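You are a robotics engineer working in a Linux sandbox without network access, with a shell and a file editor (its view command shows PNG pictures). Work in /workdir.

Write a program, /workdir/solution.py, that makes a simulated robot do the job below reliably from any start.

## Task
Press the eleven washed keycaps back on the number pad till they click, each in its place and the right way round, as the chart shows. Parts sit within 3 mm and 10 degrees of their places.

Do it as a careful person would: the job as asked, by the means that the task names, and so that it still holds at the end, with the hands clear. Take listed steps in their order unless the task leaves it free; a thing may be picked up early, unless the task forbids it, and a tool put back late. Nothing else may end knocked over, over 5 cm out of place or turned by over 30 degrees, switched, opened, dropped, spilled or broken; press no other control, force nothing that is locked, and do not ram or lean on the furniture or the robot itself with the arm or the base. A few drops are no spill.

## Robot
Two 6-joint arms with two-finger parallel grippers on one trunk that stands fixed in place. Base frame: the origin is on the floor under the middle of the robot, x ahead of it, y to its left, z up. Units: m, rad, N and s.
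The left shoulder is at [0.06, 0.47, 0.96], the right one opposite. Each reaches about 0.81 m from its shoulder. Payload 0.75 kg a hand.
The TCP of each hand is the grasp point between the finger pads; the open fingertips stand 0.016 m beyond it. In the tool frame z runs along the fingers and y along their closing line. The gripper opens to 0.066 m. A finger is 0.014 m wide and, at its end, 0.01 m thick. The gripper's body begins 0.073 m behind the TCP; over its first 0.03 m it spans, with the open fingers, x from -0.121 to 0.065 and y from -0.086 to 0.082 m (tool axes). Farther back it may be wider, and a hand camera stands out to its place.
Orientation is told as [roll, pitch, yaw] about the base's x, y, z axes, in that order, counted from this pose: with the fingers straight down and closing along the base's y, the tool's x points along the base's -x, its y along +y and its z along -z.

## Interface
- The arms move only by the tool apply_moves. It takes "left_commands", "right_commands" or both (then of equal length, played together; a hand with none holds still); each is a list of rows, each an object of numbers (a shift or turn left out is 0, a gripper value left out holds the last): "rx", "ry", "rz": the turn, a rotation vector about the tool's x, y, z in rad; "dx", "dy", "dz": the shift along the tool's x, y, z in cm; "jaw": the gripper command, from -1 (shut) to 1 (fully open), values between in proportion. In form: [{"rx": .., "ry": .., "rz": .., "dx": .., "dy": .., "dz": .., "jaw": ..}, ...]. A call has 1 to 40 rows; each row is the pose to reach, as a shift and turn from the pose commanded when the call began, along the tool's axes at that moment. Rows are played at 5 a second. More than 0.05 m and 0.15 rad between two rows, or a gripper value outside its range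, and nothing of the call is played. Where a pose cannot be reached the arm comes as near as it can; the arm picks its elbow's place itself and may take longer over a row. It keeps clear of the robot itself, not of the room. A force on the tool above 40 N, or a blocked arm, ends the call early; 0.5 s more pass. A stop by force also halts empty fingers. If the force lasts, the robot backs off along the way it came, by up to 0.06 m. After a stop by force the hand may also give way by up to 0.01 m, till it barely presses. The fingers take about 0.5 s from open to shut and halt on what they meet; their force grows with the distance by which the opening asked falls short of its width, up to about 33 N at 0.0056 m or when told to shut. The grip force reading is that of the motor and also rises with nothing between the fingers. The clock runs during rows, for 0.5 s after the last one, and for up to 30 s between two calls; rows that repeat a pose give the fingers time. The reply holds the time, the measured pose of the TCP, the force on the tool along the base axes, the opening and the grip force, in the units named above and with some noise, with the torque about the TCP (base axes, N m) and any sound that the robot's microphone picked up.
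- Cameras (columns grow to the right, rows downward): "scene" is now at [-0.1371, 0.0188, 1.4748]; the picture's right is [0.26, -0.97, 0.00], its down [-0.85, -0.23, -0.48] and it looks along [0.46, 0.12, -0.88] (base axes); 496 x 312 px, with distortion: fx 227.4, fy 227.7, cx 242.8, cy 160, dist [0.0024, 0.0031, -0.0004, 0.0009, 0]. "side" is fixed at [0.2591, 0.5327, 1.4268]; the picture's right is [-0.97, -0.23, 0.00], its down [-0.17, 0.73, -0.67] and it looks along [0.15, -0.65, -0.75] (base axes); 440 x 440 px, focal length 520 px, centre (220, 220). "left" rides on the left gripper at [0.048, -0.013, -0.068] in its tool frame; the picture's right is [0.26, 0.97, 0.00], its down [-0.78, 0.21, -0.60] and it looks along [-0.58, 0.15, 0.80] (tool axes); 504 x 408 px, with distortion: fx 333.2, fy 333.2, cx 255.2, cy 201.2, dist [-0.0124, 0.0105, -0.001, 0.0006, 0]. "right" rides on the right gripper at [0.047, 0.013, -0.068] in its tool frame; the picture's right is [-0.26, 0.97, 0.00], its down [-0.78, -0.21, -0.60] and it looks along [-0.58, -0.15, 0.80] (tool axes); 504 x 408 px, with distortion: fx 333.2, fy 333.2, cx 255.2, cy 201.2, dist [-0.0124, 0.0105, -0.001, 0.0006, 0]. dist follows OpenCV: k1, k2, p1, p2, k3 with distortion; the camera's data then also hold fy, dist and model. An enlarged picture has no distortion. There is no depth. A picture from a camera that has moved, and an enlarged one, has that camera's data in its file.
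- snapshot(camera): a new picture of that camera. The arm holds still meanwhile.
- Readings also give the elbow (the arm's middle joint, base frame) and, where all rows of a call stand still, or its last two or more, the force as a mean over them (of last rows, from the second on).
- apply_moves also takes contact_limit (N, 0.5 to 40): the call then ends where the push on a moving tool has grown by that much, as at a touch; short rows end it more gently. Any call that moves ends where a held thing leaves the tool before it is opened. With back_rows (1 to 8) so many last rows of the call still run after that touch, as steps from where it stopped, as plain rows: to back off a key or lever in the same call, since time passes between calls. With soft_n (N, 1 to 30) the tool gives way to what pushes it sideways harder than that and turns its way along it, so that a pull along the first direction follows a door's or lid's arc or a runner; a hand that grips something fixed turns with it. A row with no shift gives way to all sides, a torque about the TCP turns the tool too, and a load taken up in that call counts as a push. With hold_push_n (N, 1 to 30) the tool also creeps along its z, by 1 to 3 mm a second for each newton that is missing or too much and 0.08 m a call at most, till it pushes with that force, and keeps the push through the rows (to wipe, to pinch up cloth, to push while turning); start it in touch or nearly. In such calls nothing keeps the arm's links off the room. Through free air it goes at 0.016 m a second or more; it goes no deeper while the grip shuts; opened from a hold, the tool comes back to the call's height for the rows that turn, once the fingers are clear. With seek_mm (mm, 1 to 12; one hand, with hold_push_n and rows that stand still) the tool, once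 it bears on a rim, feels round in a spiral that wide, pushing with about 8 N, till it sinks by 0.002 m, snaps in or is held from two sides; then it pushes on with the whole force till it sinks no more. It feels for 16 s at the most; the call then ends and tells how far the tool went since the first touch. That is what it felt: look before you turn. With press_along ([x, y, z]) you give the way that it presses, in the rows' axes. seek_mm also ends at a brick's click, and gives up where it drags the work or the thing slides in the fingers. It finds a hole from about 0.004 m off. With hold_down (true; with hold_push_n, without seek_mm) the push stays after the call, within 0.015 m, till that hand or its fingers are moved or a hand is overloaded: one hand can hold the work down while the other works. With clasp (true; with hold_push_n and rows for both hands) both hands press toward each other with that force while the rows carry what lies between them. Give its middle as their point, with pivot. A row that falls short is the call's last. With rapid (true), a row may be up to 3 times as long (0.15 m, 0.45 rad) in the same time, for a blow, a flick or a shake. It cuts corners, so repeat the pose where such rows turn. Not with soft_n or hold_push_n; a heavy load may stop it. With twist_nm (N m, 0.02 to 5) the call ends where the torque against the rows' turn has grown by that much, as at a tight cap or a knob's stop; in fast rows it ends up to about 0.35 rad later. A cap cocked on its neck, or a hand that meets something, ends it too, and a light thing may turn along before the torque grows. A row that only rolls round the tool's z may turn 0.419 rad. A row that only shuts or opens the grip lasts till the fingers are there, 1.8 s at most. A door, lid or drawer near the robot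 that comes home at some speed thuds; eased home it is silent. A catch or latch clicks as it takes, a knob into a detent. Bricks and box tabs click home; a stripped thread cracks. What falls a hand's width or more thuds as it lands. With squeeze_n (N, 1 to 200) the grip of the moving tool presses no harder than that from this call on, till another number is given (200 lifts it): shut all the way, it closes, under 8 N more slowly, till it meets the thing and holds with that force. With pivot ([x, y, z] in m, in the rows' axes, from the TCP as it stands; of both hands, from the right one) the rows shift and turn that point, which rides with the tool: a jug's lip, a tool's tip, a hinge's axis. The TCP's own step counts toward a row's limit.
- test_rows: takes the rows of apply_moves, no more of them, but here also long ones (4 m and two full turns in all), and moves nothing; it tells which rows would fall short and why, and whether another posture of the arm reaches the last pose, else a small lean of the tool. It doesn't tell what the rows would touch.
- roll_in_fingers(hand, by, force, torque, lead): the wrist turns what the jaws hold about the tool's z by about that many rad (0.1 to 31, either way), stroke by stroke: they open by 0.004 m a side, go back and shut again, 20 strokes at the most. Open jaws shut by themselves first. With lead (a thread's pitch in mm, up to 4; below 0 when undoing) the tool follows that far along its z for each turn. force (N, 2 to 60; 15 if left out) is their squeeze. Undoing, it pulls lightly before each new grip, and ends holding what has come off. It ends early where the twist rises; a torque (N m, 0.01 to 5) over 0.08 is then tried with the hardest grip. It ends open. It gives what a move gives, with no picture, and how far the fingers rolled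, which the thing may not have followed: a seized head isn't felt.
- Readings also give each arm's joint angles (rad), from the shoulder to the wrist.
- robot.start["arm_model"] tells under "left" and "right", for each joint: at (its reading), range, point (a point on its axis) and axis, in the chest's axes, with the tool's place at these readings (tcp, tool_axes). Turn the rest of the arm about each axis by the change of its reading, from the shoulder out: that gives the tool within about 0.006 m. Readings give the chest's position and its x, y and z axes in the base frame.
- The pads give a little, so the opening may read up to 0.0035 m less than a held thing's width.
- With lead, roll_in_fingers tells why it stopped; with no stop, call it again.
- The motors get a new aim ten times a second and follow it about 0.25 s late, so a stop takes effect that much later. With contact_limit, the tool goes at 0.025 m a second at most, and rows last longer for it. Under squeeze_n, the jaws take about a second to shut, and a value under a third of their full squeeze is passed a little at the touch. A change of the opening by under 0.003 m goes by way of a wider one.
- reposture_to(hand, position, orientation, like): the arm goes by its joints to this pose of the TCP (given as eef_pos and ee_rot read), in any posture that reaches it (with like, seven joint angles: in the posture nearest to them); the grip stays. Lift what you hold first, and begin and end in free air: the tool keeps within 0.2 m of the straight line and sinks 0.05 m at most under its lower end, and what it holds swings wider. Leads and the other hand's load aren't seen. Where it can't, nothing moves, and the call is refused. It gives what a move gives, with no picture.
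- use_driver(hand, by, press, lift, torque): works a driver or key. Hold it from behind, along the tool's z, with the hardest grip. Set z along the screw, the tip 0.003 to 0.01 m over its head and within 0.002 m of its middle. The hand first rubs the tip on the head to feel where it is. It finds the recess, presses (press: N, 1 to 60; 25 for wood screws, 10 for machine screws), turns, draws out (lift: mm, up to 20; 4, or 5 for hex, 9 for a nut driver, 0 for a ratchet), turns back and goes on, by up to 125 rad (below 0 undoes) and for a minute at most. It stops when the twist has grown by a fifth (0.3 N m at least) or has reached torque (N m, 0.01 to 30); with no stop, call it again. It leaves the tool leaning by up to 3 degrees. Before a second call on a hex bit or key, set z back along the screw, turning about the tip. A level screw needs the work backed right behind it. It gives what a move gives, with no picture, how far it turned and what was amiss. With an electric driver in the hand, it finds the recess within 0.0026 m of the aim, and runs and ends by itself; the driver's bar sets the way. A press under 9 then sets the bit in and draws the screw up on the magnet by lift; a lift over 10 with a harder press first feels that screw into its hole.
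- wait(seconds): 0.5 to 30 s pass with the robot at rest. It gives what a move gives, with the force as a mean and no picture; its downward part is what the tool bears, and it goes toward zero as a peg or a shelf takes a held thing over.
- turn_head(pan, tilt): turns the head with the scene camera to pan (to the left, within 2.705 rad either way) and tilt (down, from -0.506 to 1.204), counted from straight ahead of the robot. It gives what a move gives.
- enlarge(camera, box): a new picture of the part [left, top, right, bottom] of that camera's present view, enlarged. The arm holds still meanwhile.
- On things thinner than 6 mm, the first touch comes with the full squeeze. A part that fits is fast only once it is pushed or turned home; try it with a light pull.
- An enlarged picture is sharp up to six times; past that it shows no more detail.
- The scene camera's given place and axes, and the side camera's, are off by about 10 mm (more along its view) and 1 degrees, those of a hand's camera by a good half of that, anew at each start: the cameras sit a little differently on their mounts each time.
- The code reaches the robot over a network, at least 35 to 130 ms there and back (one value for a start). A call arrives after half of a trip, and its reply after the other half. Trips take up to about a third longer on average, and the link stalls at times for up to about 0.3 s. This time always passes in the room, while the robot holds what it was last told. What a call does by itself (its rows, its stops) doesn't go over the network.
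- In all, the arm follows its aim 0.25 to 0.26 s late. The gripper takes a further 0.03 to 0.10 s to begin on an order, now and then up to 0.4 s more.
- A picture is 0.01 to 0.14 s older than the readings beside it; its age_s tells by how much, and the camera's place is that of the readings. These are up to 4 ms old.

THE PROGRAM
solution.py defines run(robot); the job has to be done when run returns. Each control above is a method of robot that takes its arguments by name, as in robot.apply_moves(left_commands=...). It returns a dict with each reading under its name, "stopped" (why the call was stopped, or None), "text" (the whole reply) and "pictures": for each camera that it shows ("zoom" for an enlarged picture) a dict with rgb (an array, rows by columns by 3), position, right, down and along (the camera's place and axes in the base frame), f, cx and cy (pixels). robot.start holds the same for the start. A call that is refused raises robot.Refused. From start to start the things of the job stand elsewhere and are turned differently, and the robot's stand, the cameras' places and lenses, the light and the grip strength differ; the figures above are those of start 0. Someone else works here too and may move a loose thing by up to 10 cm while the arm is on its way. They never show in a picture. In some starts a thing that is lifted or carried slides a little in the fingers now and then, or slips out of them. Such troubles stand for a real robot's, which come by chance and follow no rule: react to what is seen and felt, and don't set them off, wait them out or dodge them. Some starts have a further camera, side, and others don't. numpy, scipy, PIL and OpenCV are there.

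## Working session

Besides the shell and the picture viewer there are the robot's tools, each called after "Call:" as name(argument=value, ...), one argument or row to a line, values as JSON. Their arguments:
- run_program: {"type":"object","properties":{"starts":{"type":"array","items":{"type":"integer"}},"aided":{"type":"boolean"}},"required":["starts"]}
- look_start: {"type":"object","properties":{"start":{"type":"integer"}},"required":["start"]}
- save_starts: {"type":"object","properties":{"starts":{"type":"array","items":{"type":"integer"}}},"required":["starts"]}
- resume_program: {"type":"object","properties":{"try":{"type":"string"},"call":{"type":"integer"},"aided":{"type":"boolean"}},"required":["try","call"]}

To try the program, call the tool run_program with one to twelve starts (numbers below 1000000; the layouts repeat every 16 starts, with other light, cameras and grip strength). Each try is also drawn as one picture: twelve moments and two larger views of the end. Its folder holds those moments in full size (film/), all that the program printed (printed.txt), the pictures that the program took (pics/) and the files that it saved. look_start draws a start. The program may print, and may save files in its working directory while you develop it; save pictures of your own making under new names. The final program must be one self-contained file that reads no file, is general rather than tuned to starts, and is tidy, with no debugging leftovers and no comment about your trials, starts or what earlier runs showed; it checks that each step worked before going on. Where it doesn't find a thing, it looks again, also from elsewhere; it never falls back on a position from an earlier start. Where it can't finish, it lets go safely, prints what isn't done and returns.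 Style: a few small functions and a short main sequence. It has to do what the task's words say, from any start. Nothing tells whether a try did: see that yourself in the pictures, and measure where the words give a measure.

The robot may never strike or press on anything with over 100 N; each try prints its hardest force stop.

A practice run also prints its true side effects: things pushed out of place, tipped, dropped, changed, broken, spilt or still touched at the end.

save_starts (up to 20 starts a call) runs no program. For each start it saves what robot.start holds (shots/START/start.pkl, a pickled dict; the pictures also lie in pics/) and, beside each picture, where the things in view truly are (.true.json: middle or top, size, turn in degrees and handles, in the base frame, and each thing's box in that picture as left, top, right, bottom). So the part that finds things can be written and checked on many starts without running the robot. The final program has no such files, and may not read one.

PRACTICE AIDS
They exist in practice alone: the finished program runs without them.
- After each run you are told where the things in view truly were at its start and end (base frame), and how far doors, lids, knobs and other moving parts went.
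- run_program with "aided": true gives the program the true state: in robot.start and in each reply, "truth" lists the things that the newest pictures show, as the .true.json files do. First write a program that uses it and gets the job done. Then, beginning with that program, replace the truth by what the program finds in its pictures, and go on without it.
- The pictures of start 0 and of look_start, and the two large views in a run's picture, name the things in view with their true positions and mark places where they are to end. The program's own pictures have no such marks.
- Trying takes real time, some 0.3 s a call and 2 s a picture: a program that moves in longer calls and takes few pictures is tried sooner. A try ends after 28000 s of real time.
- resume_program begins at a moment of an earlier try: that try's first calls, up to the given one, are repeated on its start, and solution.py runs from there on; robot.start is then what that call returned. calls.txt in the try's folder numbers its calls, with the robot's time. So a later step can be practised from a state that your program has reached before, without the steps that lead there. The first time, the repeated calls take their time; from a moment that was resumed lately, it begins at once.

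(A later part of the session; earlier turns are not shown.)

```bash
cd /workdir; cat src/40_arm.py src/50_world.py
```

```text
# ---------------------------------------------------------------- arms

JOINTS = [0, 1, 3, 4, 5, 6]
DOWN = np.diag([-1., 1., -1.])
FINGERTIPS = shift(2.7, 0, 16)
# How far a joint's command must lead its angle to turn it down or up (rad), and its stiffness (N mm/rad).
LEADS = np.array([[-5.5, 5.5], [-35, -7], [-15, -3.5], [-3, 3], [-2.5, 2.5], [-7, 7]]) / 1000
STIFFNESS = np.array([43, 265, 227, 10, 37, 10]) * 1000.


class Setback(Exception):
    """A step did not work out."""


class Arm:
    """One arm with its hand camera. Poses are those of the fingertips as they truly stand."""

    def __init__(self, robot, side):
        self.robot, self.side = robot, side
        start, model = robot.start, robot.start['arm_model'][side]
        chest = frame(np.array(start['chest axes']).T, 1000 * np.array(start['chest position']))
        axes = np.array(model['axis'])[JOINTS] @ chest[:3, :3].T
        self.axes = axes / norm(axes, axis=1)[:, None]
        self.points = carry(chest, 1000 * np.array(model['point'])[JOINTS])
        self.rest, self.limits = np.array(model['at'])[JOINTS], np.array(model['range'])[JOINTS]
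        self.rest_pose = chest @ frame(Rotation.from_matrix(np.array(model['tool_axes']).T).as_matrix(),
                                       1000 * np.array(model['tcp']))
        self.take(start)
        self.mount = inv(self.read) @ camera_pose(start['pictures'][side])
        self.in_camera = inv(self.mount) @ FINGERTIPS
        self.errors = np.zeros(12)
        self.command, self.leads = self.angles + LEADS.mean(1), LEADS.copy()
        self.holding = None

    def take(self, reply):
        """Notes the readings of a reply."""
        turn = Rotation.from_euler('xyz', reply[self.side + '_ee_rot']).as_matrix() @ DOWN
        self.read = frame(turn, 1000 * np.array(reply[self.side + '_eef_pos']))
        self.angles = self.solve(self.read, np.array(reply[self.side + '_joint angles'])[JOINTS], 1e-5)[0]
        self.width = 1000 * reply[self.side + '_width']
        self.force = np.array(reply[self.side + '_ft_force'])
        self.reply = reply

    def chain(self, angles):
        """The TCP's pose at these joint angles, and each joint's twist about the base's origin."""
        pose, twists = np.eye(4), []
        for axis, point, angle in zip(self.axes, self.points, angles - self.rest):
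            twists.append(np.r_[pose[:3, :3] @ axis, pose[:3, :3] @ point + pose[:3, 3]])
            turn = cv2.Rodrigues(axis * angle)[0]
            pose = pose @ frame(turn, point - turn @ point)
        twists = np.array(twists)
        return pose @ self.rest_pose, np.c_[twists[:, :3], np.cross(twists[:, 3:], twists[:, :3])].T

    def solve(self, goal, angles, damping=1e-7):
        """Joint angles near `angles` that put the TCP at `goal`, and how far they miss it."""
        scale = np.array([1, 1, 1, .005, .005, .005])
        for _ in range(25):
            pose, twists = self.chain(angles)
            miss = untwist(inv(pose) @ goal) * scale
            if norm(miss) < 2e-5:
                break
            jacobian = scale[:, None] * (adjoint(inv(pose)) @ twists)
            step = np.linalg.solve(jacobian.T @ jacobian + damping * np.eye(6), jacobian.T @ miss)
            angles = angles + step * min(1, .6 / np.abs(step).max())
            angles[2] = max(angles[2], self.limits[2, 0])
        return angles, 200 * norm(miss)

    def truly(self, read):
        """Where the fingertips stand when the TCP reads so, in about the present posture."""
        bend = inv(self.chain(self.angles)[0]) @ self.chain(self.angles + self.errors[:6])[0]
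        return read @ bend @ FINGERTIPS @ twist(self.errors[6:])

    @property
    def pose(self):
        return self.truly(self.read)

    def posture(self, pose, near=None):
        """The joint readings that put the fingertips at `pose`, or None if it is out of reach."""
        goal = pose @ inv(FINGERTIPS @ twist(self.errors[6:]))
        if near is None:
            near = self.rest.copy()
            out, now = goal[:3, 3] - self.points[0], self.rest_pose[:3, 3] - self.points[0]
            swing = np.arctan2(out[1], out[0]) - np.arctan2(now[1], now[0])
            near[0] += swing * self.axes[0, 2]
            near[5] += (yaw_of(goal) - yaw_of(self.rest_pose) - swing) * np.sign(self.axes[5, 2])
        angles, miss = self.solve(goal, near + self.errors[:6])
        angles = angles - self.errors[:6]
        angles[5] = (angles[5] + np.pi) % (2 * np.pi) - np.pi
        inside = (angles > self.limits[:, 0] + .02).all() and (angles < self.limits[:, 1] - .02).all()
        return angles if miss < .1 and inside else None

    def play(self, commands, width=None, **options):
        """Commands a list of joint angles, one a row, and raises if the arm is stopped."""
        steps, last = [], self.command
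        for angles in commands:
            change = untwist(inv(self.chain(last)[0]) @ self.chain(angles)[0])
            count = int(max(norm(change[:3]) / .14, norm(change[3:]) / 42)) + 1
            steps += [last + (angles - last) * part / count for part in range(1, count + 1)]
            last = angles
        for first in range(0, len(steps), 20):
            base, rows = inv(self.chain(self.command)[0]), []
            for angles in steps[first:first + 20]:
                row = untwist(base @ self.chain(angles)[0]) * (1, 1, 1, .1, .1, .1)
                rows.append(dict(zip(('rx', 'ry', 'rz', 'dx', 'dy', 'dz'), row.round(6).tolist())))
                if width is not None:
                    rows[-1]['jaw'] = float(np.clip(2 * width / OPEN - 1, -1, 1))
            self.take(self.robot.apply_moves(**{self.side + '_commands': rows}, **options))
            self.command = self.angles if self.reply['stopped'] else angles
            if self.reply['stopped']:
                raise Setback(self.reply['stopped'])

    def led(self, angles, way):
        """The command that brings the joints to `angles` when they turn that way, or holds them there."""
        return angles + self.leads.mean(1) + np.ptp(self.leads, axis=1) / 2 * np.clip(way / 5e-4, -1, 1)

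    def line(self, start, goal, pace):
        """Postures that take the TCP straight from one posture to another, `pace` mm a row."""
        here, there = self.chain(start)[0], self.chain(goal)[0]
        turn = max(norm(untwist(inv(here) @ there)[:3]), *np.abs(goal - start))
        count = int(max(norm(there[:3, 3] - here[:3, 3]) / pace, turn / .12)) + 1
        path = []
        for part in np.arange(1, count) / count:
            angles = start + part * (goal - start)
            pose = frame(self.chain(angles)[0][:3, :3], here[:3, 3] + part * (there - here)[:3, 3])
            straight, miss = self.solve(pose, angles)
            path.append(straight if miss < 1 else angles)
        return path + [goal]

    def follow(self, postures, pace=25, width=None):
        """Goes through postures on straight lines, first taking up the joints' slack at each turn."""
        commands, last = [], self.angles
        for posture in postures:
            for n, angles in enumerate(self.line(last, posture, pace)):
                commands += [self.led(last, angles - last)] * (n == 0) + [self.led(angles, angles - last)]
                last = angles
        self.play(commands + commands[-1:], width)

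    def reach(self, pose):
        angles = self.posture(pose, self.angles if norm(untwist(inv(self.pose) @ pose)[:3]) < .5 else None)
        if angles is None:
            raise Setback('out of reach')
        return angles

    def move(self, *poses, pace=25, width=None):
        """Goes to within a few mm of each pose in turn."""
        self.follow([self.reach(pose) for pose in poses], pace, width)

    def jacobian(self, angles):
        """How the fingertips move with each joint."""
        pose, twists = self.chain(angles + self.errors[:6])
        return twists[3:] + np.cross(twists[:3].T, (pose @ FINGERTIPS)[:3, 3]).T

    def run_up(self, angles, drop):
        """A turn of every joint that, in sum, lowers the fingertips by `drop`."""
        way = np.array([3, 0, 10, 0, 0, 10]) / 1000 * min(1, drop / 4)
        jacobian = self.jacobian(angles)
        way[[1, 3, 4]] = np.linalg.solve(jacobian[:, [1, 3, 4]], (0, 0, -drop) - jacobian @ way)
        return way

    def lower_to(self, pose, trust=.7, drop=5, pace=25, width=None):
        """Comes down onto a pose, always with the same run-up, so that friction takes the same toll."""
        angles = self.reach(pose)
        self.follow([angles - self.run_up(angles, drop), angles], pace, width)
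        self.leads += trust * (angles - self.angles)[:, None]
        return pose[:3, 3] - self.pose[:3, 3]

    def settle(self, pose, within, tries=6, **options):
        """Lowers the fingertips onto a pose until the readings show them there."""
        for attempt in range(tries):
            if norm(self.lower_to(pose, .9 if attempt == 0 else .55, **options) * (1, 1, .7)) < within:
                break

    def grip(self, width, **options):
        """Works the fingers while the joints rest in the middle of their slack."""
        self.play([self.led(self.angles, np.zeros(6))] * 2, width, **options)

    def look(self, points=None, zoom=6):
        """A picture of these points of the room, or of all that the camera sees."""
        whole = self.robot.start['pictures'][self.side]
        size = np.array(whole['rgb'].shape[1::-1])
        box = np.r_[0, 0, size]
        if points is not None:
            seen = carry(self.in_camera @ inv(self.pose), points)
            pixels = ((whole['cx'], whole['cy']) + whole['f'] * seen[:, :2] / np.maximum(seen[:, 2:], 1)).clip(0, size)
            half = size / 2 * np.clip((np.ptp(pixels, axis=0) / size).max(), 1 / zoom, 1)
            middle = np.clip((pixels.min(0) + pixels.max(0)) / 2, half, size - half)
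            box = np.r_[middle - half, middle + half]
        view = View(self.robot.enlarge(camera=self.side, box=[round(edge) for edge in box])['pictures']['zoom'])
        self.read = view.read @ inv(self.mount)
        for side in (1, -1):
            view.hide(self.in_camera, finger_corners(self.width - .8, side, 55) + (0, 0, .4))
        return view

    def camera(self, view):
        """Where the camera truly stood for a picture that has just been taken."""
        return self.truly(view.read @ inv(self.mount)) @ inv(self.in_camera)


# ---------------------------------------------------------------- what is where

class World:
    """A Kalman filter over the arms' errors, the bench's height and the places of the things on it."""

    def __init__(self, arms, bench):
        self.arms = arms
        self.slots = {name: slice(25 + 3 * n, 28 + 3 * n) for n, name in enumerate(['pad'] + CAPS)}
        self.state = np.zeros(25 + 3 * len(self.slots))
        self.state[24] = bench
        errors = np.r_[np.radians([1.5, 1, 1, 2.5, 2, 2.5, .4, .4, .4]), 1, .5, .5]
        self.doubt = np.diag(np.r_[errors, errors, 30, np.ones(3 * len(self.slots))] ** 2)
        self.last = {}
        for n, arm in enumerate(arms):
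            arm.errors = self.state[12 * n:12 * n + 12]
            self.last[arm] = arm.angles
        self.known, self.seated = set(), set()

    @property
    def bench(self):
        return self.state[24]

    def pose(self, name):
        yaw, x, y = self.state[self.slots[name]]
        return level((x, y, self.bench + (PAD_HEIGHT if name == 'pad' else CAP_HEIGHT)), yaw)

    def put(self, name, pose):
        """Starts afresh with a thing at about this pose."""
        slot = self.slots[name]
        self.state[slot] = yaw_of(pose), *pose[:2, 3]
        self.doubt[slot], self.doubt[:, slot] = 0, 0
        self.doubt[slot, slot] = np.diag([.2, 15, 15]) ** 2
        self.known.add(name)

    def expect(self, arm, view, name):
        """A thing's pose in the camera's frame, its covariance, and how it depends on the state."""
        first = 12 * self.arms.index(arm)
        joints = range(first, first + 6)
        self.doubt[joints, joints] += (.002 * np.abs(arm.angles - self.last[arm]).max()) ** 2
        self.last[arm] = arm.angles
        pose, camera = self.pose(name), arm.camera(view)
        effect = np.zeros((6, len(self.state)))
        effect[:, joints] = -adjoint(inv(pose)) @ arm.chain(arm.angles + arm.errors[:6])[1]
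        effect[:, first + 6:first + 12] = -adjoint(inv(pose) @ camera @ arm.in_camera)
        effect[5, 24] = 1
        effect[2:5, self.slots[name]] = np.block([[1, np.zeros(2)], [np.zeros((2, 1)), pose[:2, :2].T]])
        return inv(camera) @ pose, effect @ self.doubt @ effect.T + spread(.2, .3), effect

    def learn(self, expected, pose, doubt):
        guess, prior, effect = expected
        gain = self.doubt @ effect.T @ inv(prior)
        self.state += gain @ untwist(inv(guess) @ pose)
        self.doubt -= gain @ (prior - doubt) @ gain.T


def surprise(expected, pose):
    """By how many standard deviations a pose differs from the expected one."""
    change = untwist(inv(expected[0]) @ pose)
    return np.sqrt(change @ np.linalg.solve(expected[1], change))
```

```bash
cd /workdir; cat dev/hooks.py dev/xlib.py dev/x5lib.py dev/x6.py; cut -c1-200 src/15_legends.py | head -30
```

```text
# ---- development only
import pickle,time,traceback
np.set_printoptions(precision=2,suppress=True,linewidth=220)
NAMES=dict(zip('0123456789.','zero one two three four five six seven eight nine point'.split()),pad='number')
class Spy:
    def __init__(s,robot):
        s.robot=robot; s.start=robot.start; s.Refused=robot.Refused; s.log=[]; s.truth={}; s.note(robot.start)
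    def note(s,r):
        for t in r.get('truth') or []: s.truth[t['name'].split()[0]]=t
    def __getattr__(s,name):
        def call(**k):
            r=getattr(s.robot,name)(**k); s.note(r); s.log.append((name,k,r)); return r
        return call
    def true(s,name):
        t=s.truth[NAMES[name]]; T=level(np.array(t['centre'])*[1e3,1e3,0]+[0,0,t['foot_top_z'][1]*1e3],np.radians(t['yaw']))
        return T@shift(-9.5,-3,0) if name=='pad' else T
    def save(s):
        pickle.dump((s.start,s.log),open('log.pkl','wb'))
def run(robot):
    spy=Spy(robot)
    try: main(spy)
    except Exception: traceback.print_exc(); print(traceback.format_exc())
    finally: spy.save(); print('calls',len(spy.log),'pictures',sum(n=='enlarge' for n,_,_ in spy.log),'cpu',round(time.process_time()))
def hand(place,yaw,lean=0):
    return level(place,yaw)@frame(DOWN)@twist([0,lean,0,0,0,0])
def box_points(pose,x,y,mid=(0,0)):
    return carry(pose,[[mid[0]+a*x,mid[1]+b*y,0] for a in (-1,1) for b in (-1,1)])
def see_pad(w,arm,zoom=6):
    v=arm.look(box_points(w.pose('pad'),50,58,(9.5,0)),zoom)
    if arm.holding: v.hide(arm.in_camera@arm.held,cap_corners(arm.holding)*1.05)
    e=w.expect(arm,v,'pad'); sc,p0=search_pad(v,e[0],30,w.seated,np.radians(np.arange(-12,13,2)))
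    if norm(untwist(inv(e[0])@p0)[3:])<1.5 or sc<2: p0=None
    p,C,l=fit_pad(v,w.seated,e[0],e[1],p0); d=untwist(inv(e[0])@p)
    print(' pad',len(l),round(min(l.values(),default=0),2),'sc %.1f surprise %.1f'%(sc,surprise(e,p)),np.degrees(d[:3]),d[3:],'sd',np.sqrt(np.diag(C))[3:])
    w.learn(e,p,C); return arm.camera(v)@p
def see_cap(w,arm,name):
    v=arm.look(box_points(w.pose(name),18,18)); e=w.expect(arm,v,name)
    F=search_caps(v,e[0],20,[name],np.radians(np.arange(-10,11,5)),.45)
    p,C,l=fit_cap(v,name,e[0],e[1],F[0][2] if F else None); d=untwist(inv(e[0])@p)
    print(' cap',name,round(l,3),'surprise %.1f'%surprise(e,p),np.degrees(d[:3]),d[3:],'sd',np.sqrt(np.diag(C))[3:])
    w.learn(e,p,C); return arm.camera(v)@p
def see_held(arm,doubt):
    g=arm.in_camera@arm.held; v=arm.look(box_points(arm.pose@arm.held,11,11))
    p,C,l=fit_cap(v,arm.holding,g,doubt); d=untwist(inv(g)@p); arm.held=inv(arm.in_camera)@p
    print(' held',round(l,3),np.degrees(d[:3]),d[3:],'sd',np.sqrt(np.diag(C))[3:],'in hand',arm.held[:3,3],'w',arm.width)
def settle(arm,pose,within=.4,**k):
    out=[]
    for i in range(6):
        off=arm.lower_to(pose,.9 if i==0 else .55,**k); out.append(str(off.round(1)))
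        if norm(off*(1,1,.7))<within: break
    print(' settle',*out,'leads',(arm.leads[:,1]*1e3).round(0))
def prepare(robot,sides):
    arms=[Arm(robot,s) for s in ('left','right')]; w=World(arms,740); w.put('pad',robot.true('pad'))
    for n in CAPS:
        if NAMES[n] in robot.truth: w.put(n,robot.true(n))
    for a,sg in zip(arms,(1,-1)): a.move(hand((280,sg*400,1020),0))
    for a,sg in zip(arms,(1,-1)):
        if a.side not in sides: continue
        P=w.pose('pad')[:3,3]
        a.move(hand((P[0]-90,P[1]+sg*130,900),0)); V=[(a.look(),a.width)]; a.grip(44); V.append((a.look(),a.width))
        g=a.in_camera; a.in_camera,c=fit_fingers(V,g); print('fingers',untwist(inv(g)@a.in_camera),c); a.grip(66)
        for yaw,d,h in ((0,60,80),(-sg*1.5,60,80),(sg*1.0,25,35)):
            for lean in (0,.2,-.2,.4,-.4):
                T=hand(P+[-d*np.cos(yaw),-d*np.sin(yaw),h],yaw,lean)
                if a.posture(T) is not None: a.move(T); see_pad(w,a); break
        print('errors',np.degrees(a.errors[:9]),a.errors[9:],w.bench)
        if len(sides)>1: a.move(hand((280,sg*400,900),0))
    return arms,w
def sound(r): return [l for l in r['text'].split('\n') if l.startswith('heard')]
def pick(w,a,name,k,depth,lean=0,squeeze=200):
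    G=hand((0,0,-depth),k*np.pi/2,lean)
    a.move(shift(0,0,45)@w.pose(name)@G,width=26); a.look()
    if norm(a.robot.true(name)[:2,3]-w.pose(name)[:2,3])>15: print("MOVED"); w.put(name,a.robot.true(name)); a.move(shift(0,0,45)@w.pose(name)@G)
    C=see_cap(w,a,name)
    settle(a,shift(0,0,depth+4)@C@G,1.5); C=see_cap(w,a,name)
    settle(a,C@G,1); a.held=inv(a.pose)@C; a.holding=name; print(' before',a.held[:3,3]); p=a.pose[:3,3]
    a.grip(0,squeeze_n=squeeze); print(' grip',a.width,a.reply[a.side+'_finger_force'],a.force,'moved',a.pose[:3,3]-p,a.reply['t']); a.held=inv(a.pose)@C; see_held(a,spread(3,1.5))
    a.move(shift(0,0,25)@a.pose); see_held(a,spread(3,1.5))
def plan(w,arms,name,ks=range(4)):
    best=None
    for a in arms:
        for k in ks:
            for lean in (0,):
                G=hand((0,0,-4),k*np.pi/2,lean); Q=[a.posture(T@G) for T in (w.pose(name),w.pose('pad')@shift(*SEATS[name]))]
                if any(q is None for q in Q): continue
                c=abs(lean)*10+sum(max(0,.75-q[2])*20+max(0,abs(q[5])-2.6)*5 for q in Q)+(name=='0' and k%2==0)*5
                if best is None or c<best[0]: best=(c,a,k,lean)
    return best[1:]
def park(a): a.move(shift(0,0,60)@a.pose); a.move(hand((280,400 if a.side=='left' else -400,900),0))
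def place(w,a,name,off,release=False):
    seat=shift(*SEATS[name]); up=a.pose.copy(); up[2,3]=w.bench+60; a.move(up)
    a.move(w.pose('pad')@seat@shift(0,0,30)@inv(a.held)); P=see_pad(w,a)
    settle(a,P@seat@shift(0,0,12)@inv(a.held),1.5); P=see_pad(w,a); see_held(a,spread(1,.5))
    S=P@seat; settle(a,S@shift(*off,6.5)@inv(a.held),.6)
    J=a.jacobian(a.angles); dn=np.linalg.solve(adjoint(inv(frame(place=a.pose[:3,3])))@a.chain(a.angles+a.errors[:6])[1],[0,0,0,0,0,-1.]); push=J.T@[0,0,-1.]/STIFFNESS
    z=None
    for i in range(14):
        e=untwist(inv(S)@a.pose@a.held); blocked=z is not None and z-e[5]<.5; z=e[5]
        a.play([a.command+(push*2.5 if blocked and i>1 else dn*1.5)]*3); e=untwist(inv(S)@a.pose@a.held); print('  dn',np.degrees(e[:3]).round(1),e[3:].round(1),a.reply[a.side+'_mean force'],a.width,sound(a.reply))
        if sound(a.reply) or a.force[2]>22: break
    see_held(a,spread(3,2))
    a.grip(a.width+3.2); print(' opened',a.width,a.reply[a.side+'_finger_force']); a.holding=None; a.move(shift(0,0,30)@a.pose,pace=10); a.grip(44); w.seated.add(name); see_pad(w,a); t=robot_.truth[NAMES[name]]; print(t['centre'],t['yaw'],t['tilt'],t['foot_top_z'])
def probe(robot,a):
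    base=inv(a.chain(a.command)[0]); shown=0
    def ok(x,y,z,yaw):
        nonlocal shown
        row=untwist(base@hand((x,y,z),yaw))*(1,1,1,.1,.1,.1); r=robot.test_rows(right_commands=[dict(zip(('rx','ry','rz','dx','dy','dz'),row.tolist()))])
        return r['text']
    for x,y,z,yaw in ((245,-240,760,-1.3),(245,-240,775,-1.3),(265,-240,760,-1.57),(285,-240,760,-1.57),(305,-240,760,-1.57),(245,-240,760,0),(265,-240,760,0),(245,-100,760,0),(245,-100,760,-1.57)): print(x,y,z,yaw,ok(x,y,z,yaw)[:260])
def main(robot):
    global robot_; robot_=robot
    arms,w=prepare(robot,['right']); a=arms[1]; probe(robot,a)
    for name,off,ks in (('6',(0,0),(1,3)),('4',(0,2.5),(1,3)),('5',(0,0),(1,3)),('2',(2.5,0),(0,2)),('1',(0,0),(0,1,2,3))):
        try:
            print('== ',name,off); b,k,lean=plan(w,[a],name,ks); print(k,lean)
            up=a.pose.copy(); up[2,3]=max(up[2,3],w.bench+70); a.move(up)
            pick(w,a,name,k,6.5,lean,5); place(w,a,name,off)
        except (Setback,TypeError) as e: print(e); a.holding=None
    park(a)
# What is printed on the keys: a one-bit PNG with one 14 mm tile a key, in the order of SEATS.
LEGEND_SHEET = """
iVBORw0KGgoAAAANSUhEUgAAAKgAAAsoAQAAAABAh9g7AAASvUlEQVR42u1dv4/kyHX+is1bUsB4mla0weKasnNjHPkECDs8w4H+
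BDsxBvY/cAYcjAH5unRQIMCwdYAiAwY0jpTKmYLDiXe+YJ1YkzmyzF0soAEMC9z1AmavOP0csH/Uj4/d5PTM/rp6wc3OuzePrGLV
q/e9evUKCPQKSElHZfdrZP1Abv9qU+Ba3GullFJFj2xFuAVKwtX0ISJErwLjRj3vuyTcmMqmaKmGhnAzqiFHPbgni3XnOA3WOzXY
Y5jojXq+G5ONN51jctMeDS3hZj2yDeHmVLbYdNn+Fm/m6/7+VUA5VO9k25F79cYYLptuu3evbLbt3hvOzXzb6XtljU4f9TT6KW72
vqpPdrDeaO/H3KchHmX7BIe1OL0zq7w8UEP2dqw4gbZ0ZNnTdZ9NgD99I77bqcakmmqcrhlT4FxJnfyomVdKKmPyRUiRxfpZhMzQ
ED+L8WefPEH8JDVk008/x9UX0Xn6k9aavhVQQUN/x3wH3TEzPFnLChY/faaMyRxtpnbNV0jDWMWOjfrWY6iVrFK6s6q77Vns2lA1
vH+rG38LhYy8WQ1BCUDhgdVn3aCq9e8Z3KZ4aP3svuZEmqR8H+eJNIbscrUKtWjs/m3LGuU1LsPUDRRoD80M78r094k/eQwoHzvN
RaSmoNfz4iPqVMWAoTiyXJjC4WaWe2+D6MzhFjssV+r5mK0ScdCXAl6Idm2pEqkwEx+/XaC2W7rTb0xkeciqJ0C7cWxfp8ckB/rg
Hj5e9mFp7WsQ+1uaqCPzELZGbiCXaLNmZs5I6WaFTEQqbyVDuwk0bNcsZ+3dfGRjEq1lry0fOoIxVJ963EsAF+zVpCIgicy3yeY/
JveIBkFmIuK3uG9mLRSbQxVO3XmhgAtcuqNjxwzwsOkKBrOxTmzU0mxcZEx2GTfWC4fbDp4X2R3Nt/pWkKURrRiDeSNjqHt/l4iY
YNicsd7sboGCztgcJybsXVnaFuKOEgEmwmNtIHOeRdVK2uLK6mZjzpNpOBERPya23Exxy+PX7vjpHFsRsvTylVcyfBlclVGkSjPo
+fpWyF/TmGN6xLi/UzBu+4Rxm3r4O9SKyjaHtU0xbm4uyIaGKvNmi2Q0pv7Do3JrQzf2I6nV95bey5wuIf7MShqj131kGyJPgQK9
JmQ5MdzU7Qw4MtzULfeEuNWdp1tRvOnZs3uWCbGQpefmZJZJs/1fTZFlMWgeC/WrAck8v1oBL58z+3Al2uVGQIVyY2ojIwZYUbw5
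dT3zuB9ZNi6O7bNcS+Kvp7us3EAv/rZsqn7jrH2DqH//eCBXgfrVHAlrhmZQ4ITg7txHwkqkUV72AoDkmKLxGh6+0CPa1u+Z+/it
pmOnYRgSrenuWP56DeavXzBzttxumW9a8RTPeyf+GEx2J3GY6GC9sYezJpa/tR6HrZDRN+GYDKo/p6HxxqSmY7KEZ1MFOJmwVkxJ
zEZbo223BT+lWM/qdBtDLtlI9XMaGuqDtxbWt+JGm0E5McMUH7IIUUtX3pKt0m3wVMbQqQA4RgIMsXJnhLuI6HyTjGrosZ6zfweQ
zEp7Kc9zAKge27Lf/hQAHme27PkfAED1M/tp3cgrU8svqS3r3HHjYzsk1XEn9eMBdr2jD6Cq42MkCT5wZ5YaunYL0DC8mUFP18ue
kXvQFjmKxnoHnH+spE2q2pZNPhK0mDncsoK+Qu56WMcAEg3GHWZpzzLGzZaMe3RGh2VjPG1r+irLWgQK9C7TfFlTR6z2Z6Gi/k40
wjeKKTcdoSEbIZtTbjEimiSsH9QIb5B7lvEIDamRkxGxbtibnZe72yvdd5cZ+8a8G5ZEVo3Ia4vMWL6xC9MM1pCaC6cZI2VrANWQ
mwvqnhbPBTN/g16WYH3GVhxFW2F1w54WW51jxGHqwRoyK6oRsW7Y0w9zAekHWQL7xk5ExogRhxm+M2h3w1a2JlweRbG7YXdOw2x1
7kDeuBjIa+W6XcRkV4l7oc9e4bf4hmTBgdlB7GSIl9sxtddkSzb+6oR9i/K79As1N/6aUwCiT3+7cGUnOEN8T3v+Q0Y0JGUzeyZW
I9MFjv6x/Sz+l0ee//AVQYsyakxWhLukvs/vS3XgDBDF9P5qhM815mlqha5tbo0Y+KEXadCfuZ7htJZvNIvp30iXoLfV0OLK1dsA
16g42A8U6J2izr1aeh6p6TFHvmPvyb6r6/xjpdRd5KcyHFAE72pNCT2Zd56UPvdf9XZpsPD8PZ97n2Rod9Htgr7ZiR98EC+/Gju8
lZ4W833pnnGmR/Rk4a/SBZF9iUeE26AlJ7lrurNdQTaoPt6JsM02DMoWOpXmwBFVvWUzIB8me7okPm1Scr3KNCjm7rpHExGN7Uak
ubvu7egu+/y6E8Tk7HqK+66sAAnONt6VEXcTAgi6FnzIesfdKeb9UFnxIDsb1t3RbShCaa3ghpUju9nKtHYy/a3MmbCtzMQ8cbJp
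2wLAp2ydboKzEmg13P4n5fPYXJ7e5ihKoECB3lHjRfN35uKnxUOJGCmj5rrpe3j3YewyWXn8/hmFAuRIn1oyHzyy3Nd9+0MgSCK1
XDz7BCi3iJmHsK8VQ4stNMmcvSJZf91Zz4Z48TXBLSUa8iWAxN136rit94GXB68MTEM8SkN74Dv05/9OKw/zGclFluwxramTGcBy
w23OjJG6fpLU7PQlFEiOd/cPZ6RmnU6ObvNBo29Xn/mjT2g+wfNrho9rWv/hApX77FmX+c3OypE4gfS9LzlpzMZZ3d/iO8zxHsJt
```

View /workdir/start0/pics/000_scene.png

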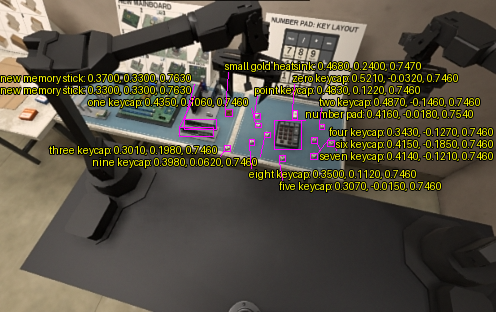

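```bash
cd /workdir; ls runs runs/016*; cat runs/016*/printed.txt | cut -c1-200 | head -150
```

```text
runs:
002_start0
003_start0
004_start0
004_start1
004_start16
005_start0
006_start0
007_start0
008_start4
008_start9
009_start9
010_start9
011_start9
012_start9
013_start9
014_start9
015_start7
016_start7
016_start8

runs/016_start7:
calls.txt
film
film.png
log.pkl
pics
printed.txt
solution.py

runs/016_start8:
calls.txt
film
film.png
log.pkl
pics
printed.txt
solution.py
fingers [-0.    0.01 -0.01 -2.82  2.39 -1.65] 0.22102967
 pad 17 0.94 sc 11.1 surprise 1.0 [-1.9  -0.45 -1.34] [ 9.02 -1.56 -1.82] sd [0.07 0.18 0.27]
 pad 17 0.94 sc 11.2 surprise 1.0 [-0.49  0.44 -0.03] [-1.59  0.05  0.51] sd [0.1  0.05 0.18]
 pad 16 0.93 sc 11.9 surprise 0.8 [ 0.05 -0.3   0.03] [-0.45  0.4   0.17] sd [0.13 0.09 0.23]
errors [ 0.46 -0.09 -0.22 -1.87 -1.26 -0.55  0.03  0.35 -0.01] [-0.19 -0.01  0.  ] 741.9540413894919
245 -240 760 -1.3 right hand would fall short: row 1 (row 1: the arm would meet the robot's body; short by 0.024 m and 0.035 rad; no clear posture reaches the last pose from here; it does with the too
245 -240 775 -1.3 every row is in reach
265 -240 760 -1.57 every row is in reach
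285 -240 760 -1.57 every row is in reach
305 -240 760 -1.57 every row is in reach
245 -240 760 0 every row is in reach
265 -240 760 0 every row is in reach
245 -100 760 0 every row is in reach
245 -100 760 -1.57 right hand would fall short: row 1 (row 1: the arm would meet the robot's body; short by 0.014 m and 0.052 rad; no clear posture reaches the last pose from here; it does with the to
==  6 (0, 0)
3 0
 cap 6 0.999 surprise 0.4 [-0.02  0.    0.36] [-5.26 -4.93  0.01] sd [0.09 0.3  0.71]
 settle [ 0.1 -0.1  1.5] leads [  6. -12.  -3.   1.   5.  11.]
 cap 6 0.998 surprise 1.0 [ 0.01 -0.1  -0.02] [-0.37 -0.22  0.3 ] sd [0.07 0.26 0.46]
 settle [-1.3 -1.1 -0. ] [ 0.5 -0.1  0.2] leads [  3. -15.   4.   6.   0.   5.]
 before [-0.38 -0.35 -6.75]
 grip 15.6 3.7 [1.1 2.  1.2] moved [ 0.1   0.34 -0.1 ] 37.8
 held 0.996 [-0.04  0.04 -0.03] [0.77 0.61 0.15] sd [0.1  0.41 0.64] in hand [ 0.47  0.17 -7.  ] w 15.6
 held 0.995 [ 0.26 -0.02 -0.07] [0.01 0.1  0.15] sd [0.1  0.41 0.65] in hand [ 0.57  0.18 -7.15] w 15.6
 pad 8 0.95 sc 7.5 surprise 0.6 [-0.07  0.2  -0.  ] [-0.26  0.28 -0.32] sd [0.06 0.07 0.19]
 settle [0.4 0.6 2.1] [1.  1.1 0.5] [-0.4  1.   0.4] leads [  6. -17.  -2.   3.   4.   6.]
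 pad 9 0.95 sc 6.3 surprise 0.9 [ 0.17  0.07 -0.03] [ 0.2   0.02 -0.32] sd [0.05 0.06 0.13]
 held 0.962 [ 0.26  1.09 -0.31] [ 1.23  0.69 -0.85] sd [0.05 0.23 0.37] in hand [ 1.26  1.41 -6.31] w 15.5
 settle [0.2 0.2 0.4] leads [  4. -19.   1.   8.   0.   2.]
  dn [ 0.2 -0.3 -0. ] [ 0.2 -0.2  6. ] [-0.03, -0.9, 5.28] 15.5 []
  dn [ 0.2 -0.3 -0. ] [ 0.1 -0.2  5.9] [-1.07, -1.56, 6.26] 15.5 []
  dn [ 0.2 -0.3 -0. ] [ 0.2 -0.1  5.9] [0.34, -0.91, 10.42] 15.6 []
  dn [ 0.3 -0.3 -0.1] [ 0.2 -0.   5.9] [-0.21, -1.09, 13.43] 15.6 []
  dn [ 0.4 -0.2 -0.1] [ 0.2 -0.   5.9] [-0.5, -2.08, 14.14] 15.5 []
  dn [ 0.4 -0.2 -0.1] [ 0.2 -0.   5.9] [-0.42, -1.1, 17.28] 15.6 []
  dn [ 0.4 -0.2 -0.1] [0.2 0.1 5.9] [0.52, -0.62, 20.08] 15.6 []
  dn [ 0.4 -0.2 -0.1] [0.3 0.1 5.9] [0.38, -1.16, 22.26] 15.6 []
 held 0.985 [0.3  7.01 0.07] [-0.08 -0.4  -0.7 ] sd [0.03 0.49 0.78] in hand [ 0.88  1.32 -5.61] w 15.6
 opened 18.700000000000003 0.2
 pad 13 0.94 sc 9.8 surprise 0.6 [-0.01 -0.08  0.03] [ 0.2  -0.09  0.03] sd [0.04 0.06 0.15]
[0.37, -0.09, 0.766] -94.0 13 [0.758, 0.773]
==  4 (0, 2.5)
1 0
 cap 4 0.998 surprise 0.4 [-0.02  0.07  0.34] [-1.61  6.12  0.68] sd [0.08 0.4  0.9 ]
 settle [ 0.6 -1.4 -1.1] [-1.4  0.1 -1. ] [0.3 0.  1. ] leads [  5. -18.   3.   3.  -0.   9.]
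 cap 4 0.998 surprise 0.4 [0.03 0.01 0.01] [ 0.13 -0.15 -0.01] sd [0.07 0.28 0.49]
 settle [-0.  -0.7 -0. ] leads [  4. -19.   5.   4.   1.   6.]
 before [-0.33 -0.6  -6.46]
 grip 16.8 0.2 [ 0.4  0.5 -1.6] moved [-0.99 -1.17 -0.62] 85.0
 held 0.996 [-0.18 -0.53 -0.01] [ 0.84 -0.04  0.51] sd [0.1  0.43 0.65] in hand [-0.56  0.04 -7.58] w 16.8
 held 0.883 [-0.45 -3.1   0.12] [-1.22 -0.26 -0.94] sd [0.1  0.67 1.02] in hand [-0.29  1.25 -6.63] w 16.0
 pad 10 0.93 sc 7.7 surprise 0.6 [-0.   -0.09  0.02] [ 0.83 -0.53 -0.56] sd [0.09 0.08 0.15]
 settle [ 0.5 -0.   0.8] leads [  4. -21.   6.   1.  -2.   8.]
 pad 9 0.94 sc 6.6 surprise 0.3 [ 0.02  0.03 -0.06] [-0.05  0.   -0.08] sd [0.09 0.08 0.13]
 held 0.887 [ 0.01 -0.35 -0.08] [ 0.01  0.   -0.06] sd [0.06 0.27 0.4 ] in hand [-0.3   1.23 -6.58] w 16.0
 settle [0.7 1.2 0.5] [-0.8  0.2 -1.1] [0.9 0.8 0.2] [ 0.2 -0.3  1.1] [0.1 0.8 1. ] [-1.3 -0.3 -1.1] leads [  5. -19.   2.   2.  -2.  11.]
  dn [0.1 0.3 0.1] [-0.1  3.1  6.3] [0.57, 0.39, 1.7] 16.0 []
  dn [0.1 0.2 0.1] [0.1 2.8 4.5] [-0.42, -1.23, 2.67] 16.0 []
  dn [0.2 0.3 0.1] [-0.4  3.2  4.3] [-0.61, -0.98, 3.91] 16.0 []
  dn [0.2 0.3 0.2] [0.5 2.6 2.5] [-0.59, -1.68, 5.5] 15.6 []
  dn [0.  0.  0.2] [0.1 0.5 1. ] [-2.27, -3.22, 6.73] 15.9 []
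  dn [ 0.  -0.   0.2] [-0.   0.6  0.3] [-3.14, -3.69, 7.22] 15.8 []
  dn [0.  0.1 0.2] [-0.3  0.8  0.2] [-3.21, -3.91, 8.64] 15.8 []
  dn [ 0.3  0.  -0.2] [-0.4  1.2 -0.1] [-1.3, -1.4, 9.93] 15.8 []
  dn [ 0.3 -0.1 -0.2] [ 0.1  1.2 -0.7] [-2.06, -2.42, 12.31] 15.8 ['heard: snap']
 held 0.985 [-0.88  1.12  0.16] [1.01 0.21 1.18] sd [0.09 0.54 0.77] in hand [-0.52  0.3  -7.82] w 15.8
 opened 18.9 0.6
 pad 13 0.93 sc 9.0 surprise 3.8 [-0.12 -0.04 -0.25] [1.12 0.78 0.13] sd [0.03 0.06 0.12]
[0.372, -0.057, 0.763] -94.0 0 [0.757, 0.769]
==  5 (0, 0)
1 0
MOVED
 cap 5 0.999 surprise 0.4 [ 0.02 -0.02  0.85] [ 5.4  -1.05  0.06] sd [0.07 0.21 0.55]
 settle [-0.4 -1.4 -2.2] [ 0.2 -0.   0.7] leads [  4. -14.  -2.   4.   5.   5.]
 cap 5 0.998 surprise 0.7 [0.04 0.03 0.02] [ 0.32 -0.04  0.08] sd [0.05 0.2  0.36]
 settle [-0.8  0.7 -0.2] [ 0.1 -0.8 -0.2] leads [  5. -14.   1.   4.   1.   8.]
 before [ 0.82 -0.09 -6.27]
 grip 15.5 4.0 [-1.5 -0.7  0.2] moved [-0.29 -0.43 -0.2 ] 131.5
 held 0.996 [ 0.12 -0.69 -0.  ] [-0.56  0.21  0.25] sd [0.1  0.44 0.7 ] in hand [ 0.19  0.18 -6.72] w 15.5
 held 0.0 [-0.  0.  0.] [0. 0. 0.] sd [1.5 1.5 1.5] in hand [ 0.19  0.18 -6.72] w 13.899999999999999
stopped in row 3 (right hand): the held thing left the tool; the commanded pose is now the measured one
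==  2 (2.5, 0)
0 0
 cap 2 0.998 surprise 0.3 [0.09 0.08 0.22] [1.5  3.49 0.4 ] sd [0.27 0.06 0.66]
 settle [-2.1 -7.2 -5.9] [-0.9 -0.7 -1.4] leads [ 3. -1.  7. -3.  8. 12.]
 cap 2 0.997 surprise 0.5 [-0.    0.01 -0.05] [-0.17  0.21  0.04] sd [0.21 0.06 0.38]
 settle [-0.3 -0.5 -0.9] leads [ 3.  2.  7. -5.  9. 13.]
 before [-0.39 -0.41 -5.58]
 grip 15.100000000000001 5.7 [1.4 0.5 0.3] moved [ 0.11 -0.01  0.  ] 148.6
 held 0.998 [ 0.92 -0.02  0.24] [1.29 0.4  0.54] sd [0.25 0.06 0.39] in hand [-1.65 -0.11 -6.11] w 15.100000000000001
 held 0.997 [ 0.12 -0.01  0.06] [-0.    0.    0.01] sd [0.25 0.07 0.39] in hand [-1.65 -0.11 -6.12] w 15.100000000000001
 pad 12 0.95 sc 7.9 surprise 0.7 [-0.05 -0.14 -0.08] [ 0.97 -0.17 -0.78] sd [0.07 0.04 0.16]
 settle [ 0.7 -0.4  0.7] leads [ 1. -2. 12. -3.  3.  8.]
 pad 10 0.95 sc 7.0 surprise 1.0 [ 0.06 -0.01 -0.01] [ 0.06  0.24 -0.35] sd [0.06 0.04 0.12]
 held 0.855 [ 0.5  -0.16 -0.53] [-0.46 -0.56 -0.33] sd [0.26 0.1  0.4 ] in hand [-1.18 -0.66 -5.78] w 15.100000000000001
 settle [-0.1  0.6 -0.8] [0.3 0.  0.3] leads [ 2.  1.  8. -3.  4. 12.]
  dn [0.1 0.1 0.2] [ 1.8 -0.3  5.7] [0.43, -0.11, 2.77] 15.100000000000001 []
  dn [0.1 0.2 0.2] [ 1.1 -0.7  4.7] [-0.46, 0.0, 4.36] 14.5 []
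  dn [0.2 0.2 0.4] [ 0.5 -0.8  4. ] [-0.43, -0.44, 5.06] 14.4 []
  dn [0.3 0.4 0.4] [-0.1 -0.6  3.5] [-0.7, -0.09, 5.48] 14.8 []
  dn [0.3 0.4 0.2] [-0.5 -0.7  2.5] [-1.79, -0.95, 8.23] 14.7 []
  dn [0.3 0.4 0.2] [-0.8 -0.7  2.3] [-2.78, -2.59, 10.24] 14.7 []
  dn [0.5 0.7 0.3] [-1.7 -0.5  1.3] [1.12, 2.23, 11.81] 15.2 []
  dn [0.4 0.7 0.3] [-1.7 -0.9  1. ] [0.87, 2.6, 12.43] 15.2 []
  dn [0.4 0.6 0.4] [-2.4 -1.4 -0.6] [-0.28, 1.89, 12.24] 15.9 []
  dn [0.4 0.6 0.4] [-2.4 -1.4 -0.7] [0.25, 2.16, 12.63] 16.0 []
  dn [0.7 0.7 0.4] [-2.5 -0.9 -1.5] [0.11, 2.22, 15.6] 16.0 ['heard: snap']
 held 0.0 [-0.  0. -0.] [0. 0. 0.] sd [2. 2. 2.] in hand [-1.18 -0.66 -5.78] w 16.0
 opened 19.7 0.4
 pad 13 0.93 sc 8.6 surprise 4.0 [0.01 0.16 0.18] [ 1.11 -0.89  0.19] sd [0.06 0.03 0.11]
[0.351, -0.076, 0.763] -93.0 0 [0.757, 0.769]
==  1 (0, 0)
'NoneType' object is not subscriptable
calls 153 pictures 40 cpu 13
fingers [ 0.01  0.   -0.01 -1.88 -3.16  2.65] 0.22495994
 pad 17 0.93 sc 11.3 surprise 1.1 [ 1.57 -1.64  5.48] [-0.12  3.26 -0.68] sd [0.08 0.16 0.29]
 pad 17 0.93 sc 11.4 surprise 1.5 [-0.39  0.48 -0.05] [ 1.87 -3.26  1.06] sd [0.11 0.05 0.21]
 pad 16 0.93 sc 11.5 surprise 0.6 [-0.01 -0.35 -0.01] [ 1.02  0.09 -0.77] sd [0.13 0.09 0.26]
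errors [-0.23 -0.21 -0.25  1.95 -0.68  2.88 -0.03  0.42  0.08] [-0.07 -0.12  0.  ] 740.6684134410667
245 -240 760 -1.3 right hand would fall short: row 1 (row 1: the arm would meet the robot's body; short by 0.027 m and 0.035 rad; no clear posture reaches the last pose from here; it does with the too
245 -240 775 -1.3 every row is in reach
265 -240 760 -1.57 every row is in reach
285 -240 760 -1.57 every row is in reach
305 -240 760 -1.57 every row is in reach
245 -240 760 0 every row is in reach
265 -240 760 0 every row is in reach
245 -100 760 0 every row is in reach
245 -100 760 -1.57 right hand would fall short: row 1 (row 1: the arm would meet the robot's body; short by 0.017 m and 0.087 rad; no clear posture reaches the last pose from here; it does with the to
==  6 (0, 0)
1 0
 cap 6 0.999 surprise 0.6 [0.13 0.02 1.61] [-1.13  4.15  1.28] sd [0.1  0.29 0.72]
 settle [ 1.7 -1.4  1.8] [-0.9  0.1 -2.5] [-1.3 -0.1 -0.9] leads [ 5. -9.  2. -4. -3. 11.]
 cap 6 0.997 surprise 1.4 [-0.03  0.14 -0.09] [0.69 0.01 0.16] sd [0.08 0.25 0.49]
 settle [-1.1 -0.4  1.4] [-0.4 -0.2 -0.3] leads [  7. -13.   4.  -3.   1.   9.]
 before [ 0.38  0.09 -6.18]
 grip 15.100000000000001 5.9 [ 0.9  0.8 -0.2] moved [-0.32 -0.45 -0.11] 41.5
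 held 0.996 [ 0.11 -0.69 -0.11] [ 0.05 -0.14 -0.3 ] sd [0.13 0.4  0.69] in hand [ 0.01  0.19 -5.99] w 15.100000000000001
 held 0.995 [ 0.06 -0.23 -0.07] [ 0.02  0.01 -0.01] sd [0.13 0.41 0.71] in hand [ 0.    0.17 -5.98] w 15.0
 pad 10 0.93 sc 6.8 surprise 0.7 [ 0.07 -0.2   0.03] [ 0.78  0.62 -0.45] sd [0.07 0.1  0.22]
 settle [2.  1.5 1.6] [-0.9 -1.   1.4] [-1.1  1.   1.8] [ 0.3  2.  -0.4] [ 1.  -0.9 -2.3] [2.1 1.3 1.1] leads [  5. -14.  -3.  -1.  -3.   7.]
 pad 9 0.93 sc 7.3 surprise 0.4 [ 0.05 -0.03 -0.03] [0.02 0.1  0.  ] sd [0.07 0.09 0.19]
 held 0.993 [-0.09 -0.13 -0.05] [ 0.02  0.04 -0.06] sd [0.07 0.21 0.36] in hand [-0.04  0.15 -5.91] w 15.0
 settle [-2.  -1.5  0.8] [ 0.2  0.2 -0.7] leads [  6. -19.   5.  -1.  -2.   8.]
  dn [-0.   0.   0.2] [ 0.3 -0.2  5.1] [1.33, 1.7, 4.79] 15.0 []
  dn [0.1 0.  0.2] [ 0.3 -0.2  5.1] [2.15, 2.18, 8.23] 15.0 []
  dn [ 0.4 -0.   0.2] [ 0.4 -0.3  5.2] [1.75, 1.36, 11.15] 15.0 []
  dn [ 0.4 -0.   0.2] [ 0.4 -0.2  5.2] [1.24, 1.23, 13.23] 15.0 []
  dn [ 0.4 -0.   0.2] [ 0.5 -0.2  5.2] [1.31, 0.22, 15.25] 15.0 []
  dn [ 0.4 -0.   0.2] [ 0.5 -0.2  5.2] [1.89, 1.16, 15.51] 15.0 []
  dn [ 0.4 -0.   0.2] [ 0.6 -0.2  5.2] [1.35, 1.09, 17.66] 14.9 []
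```

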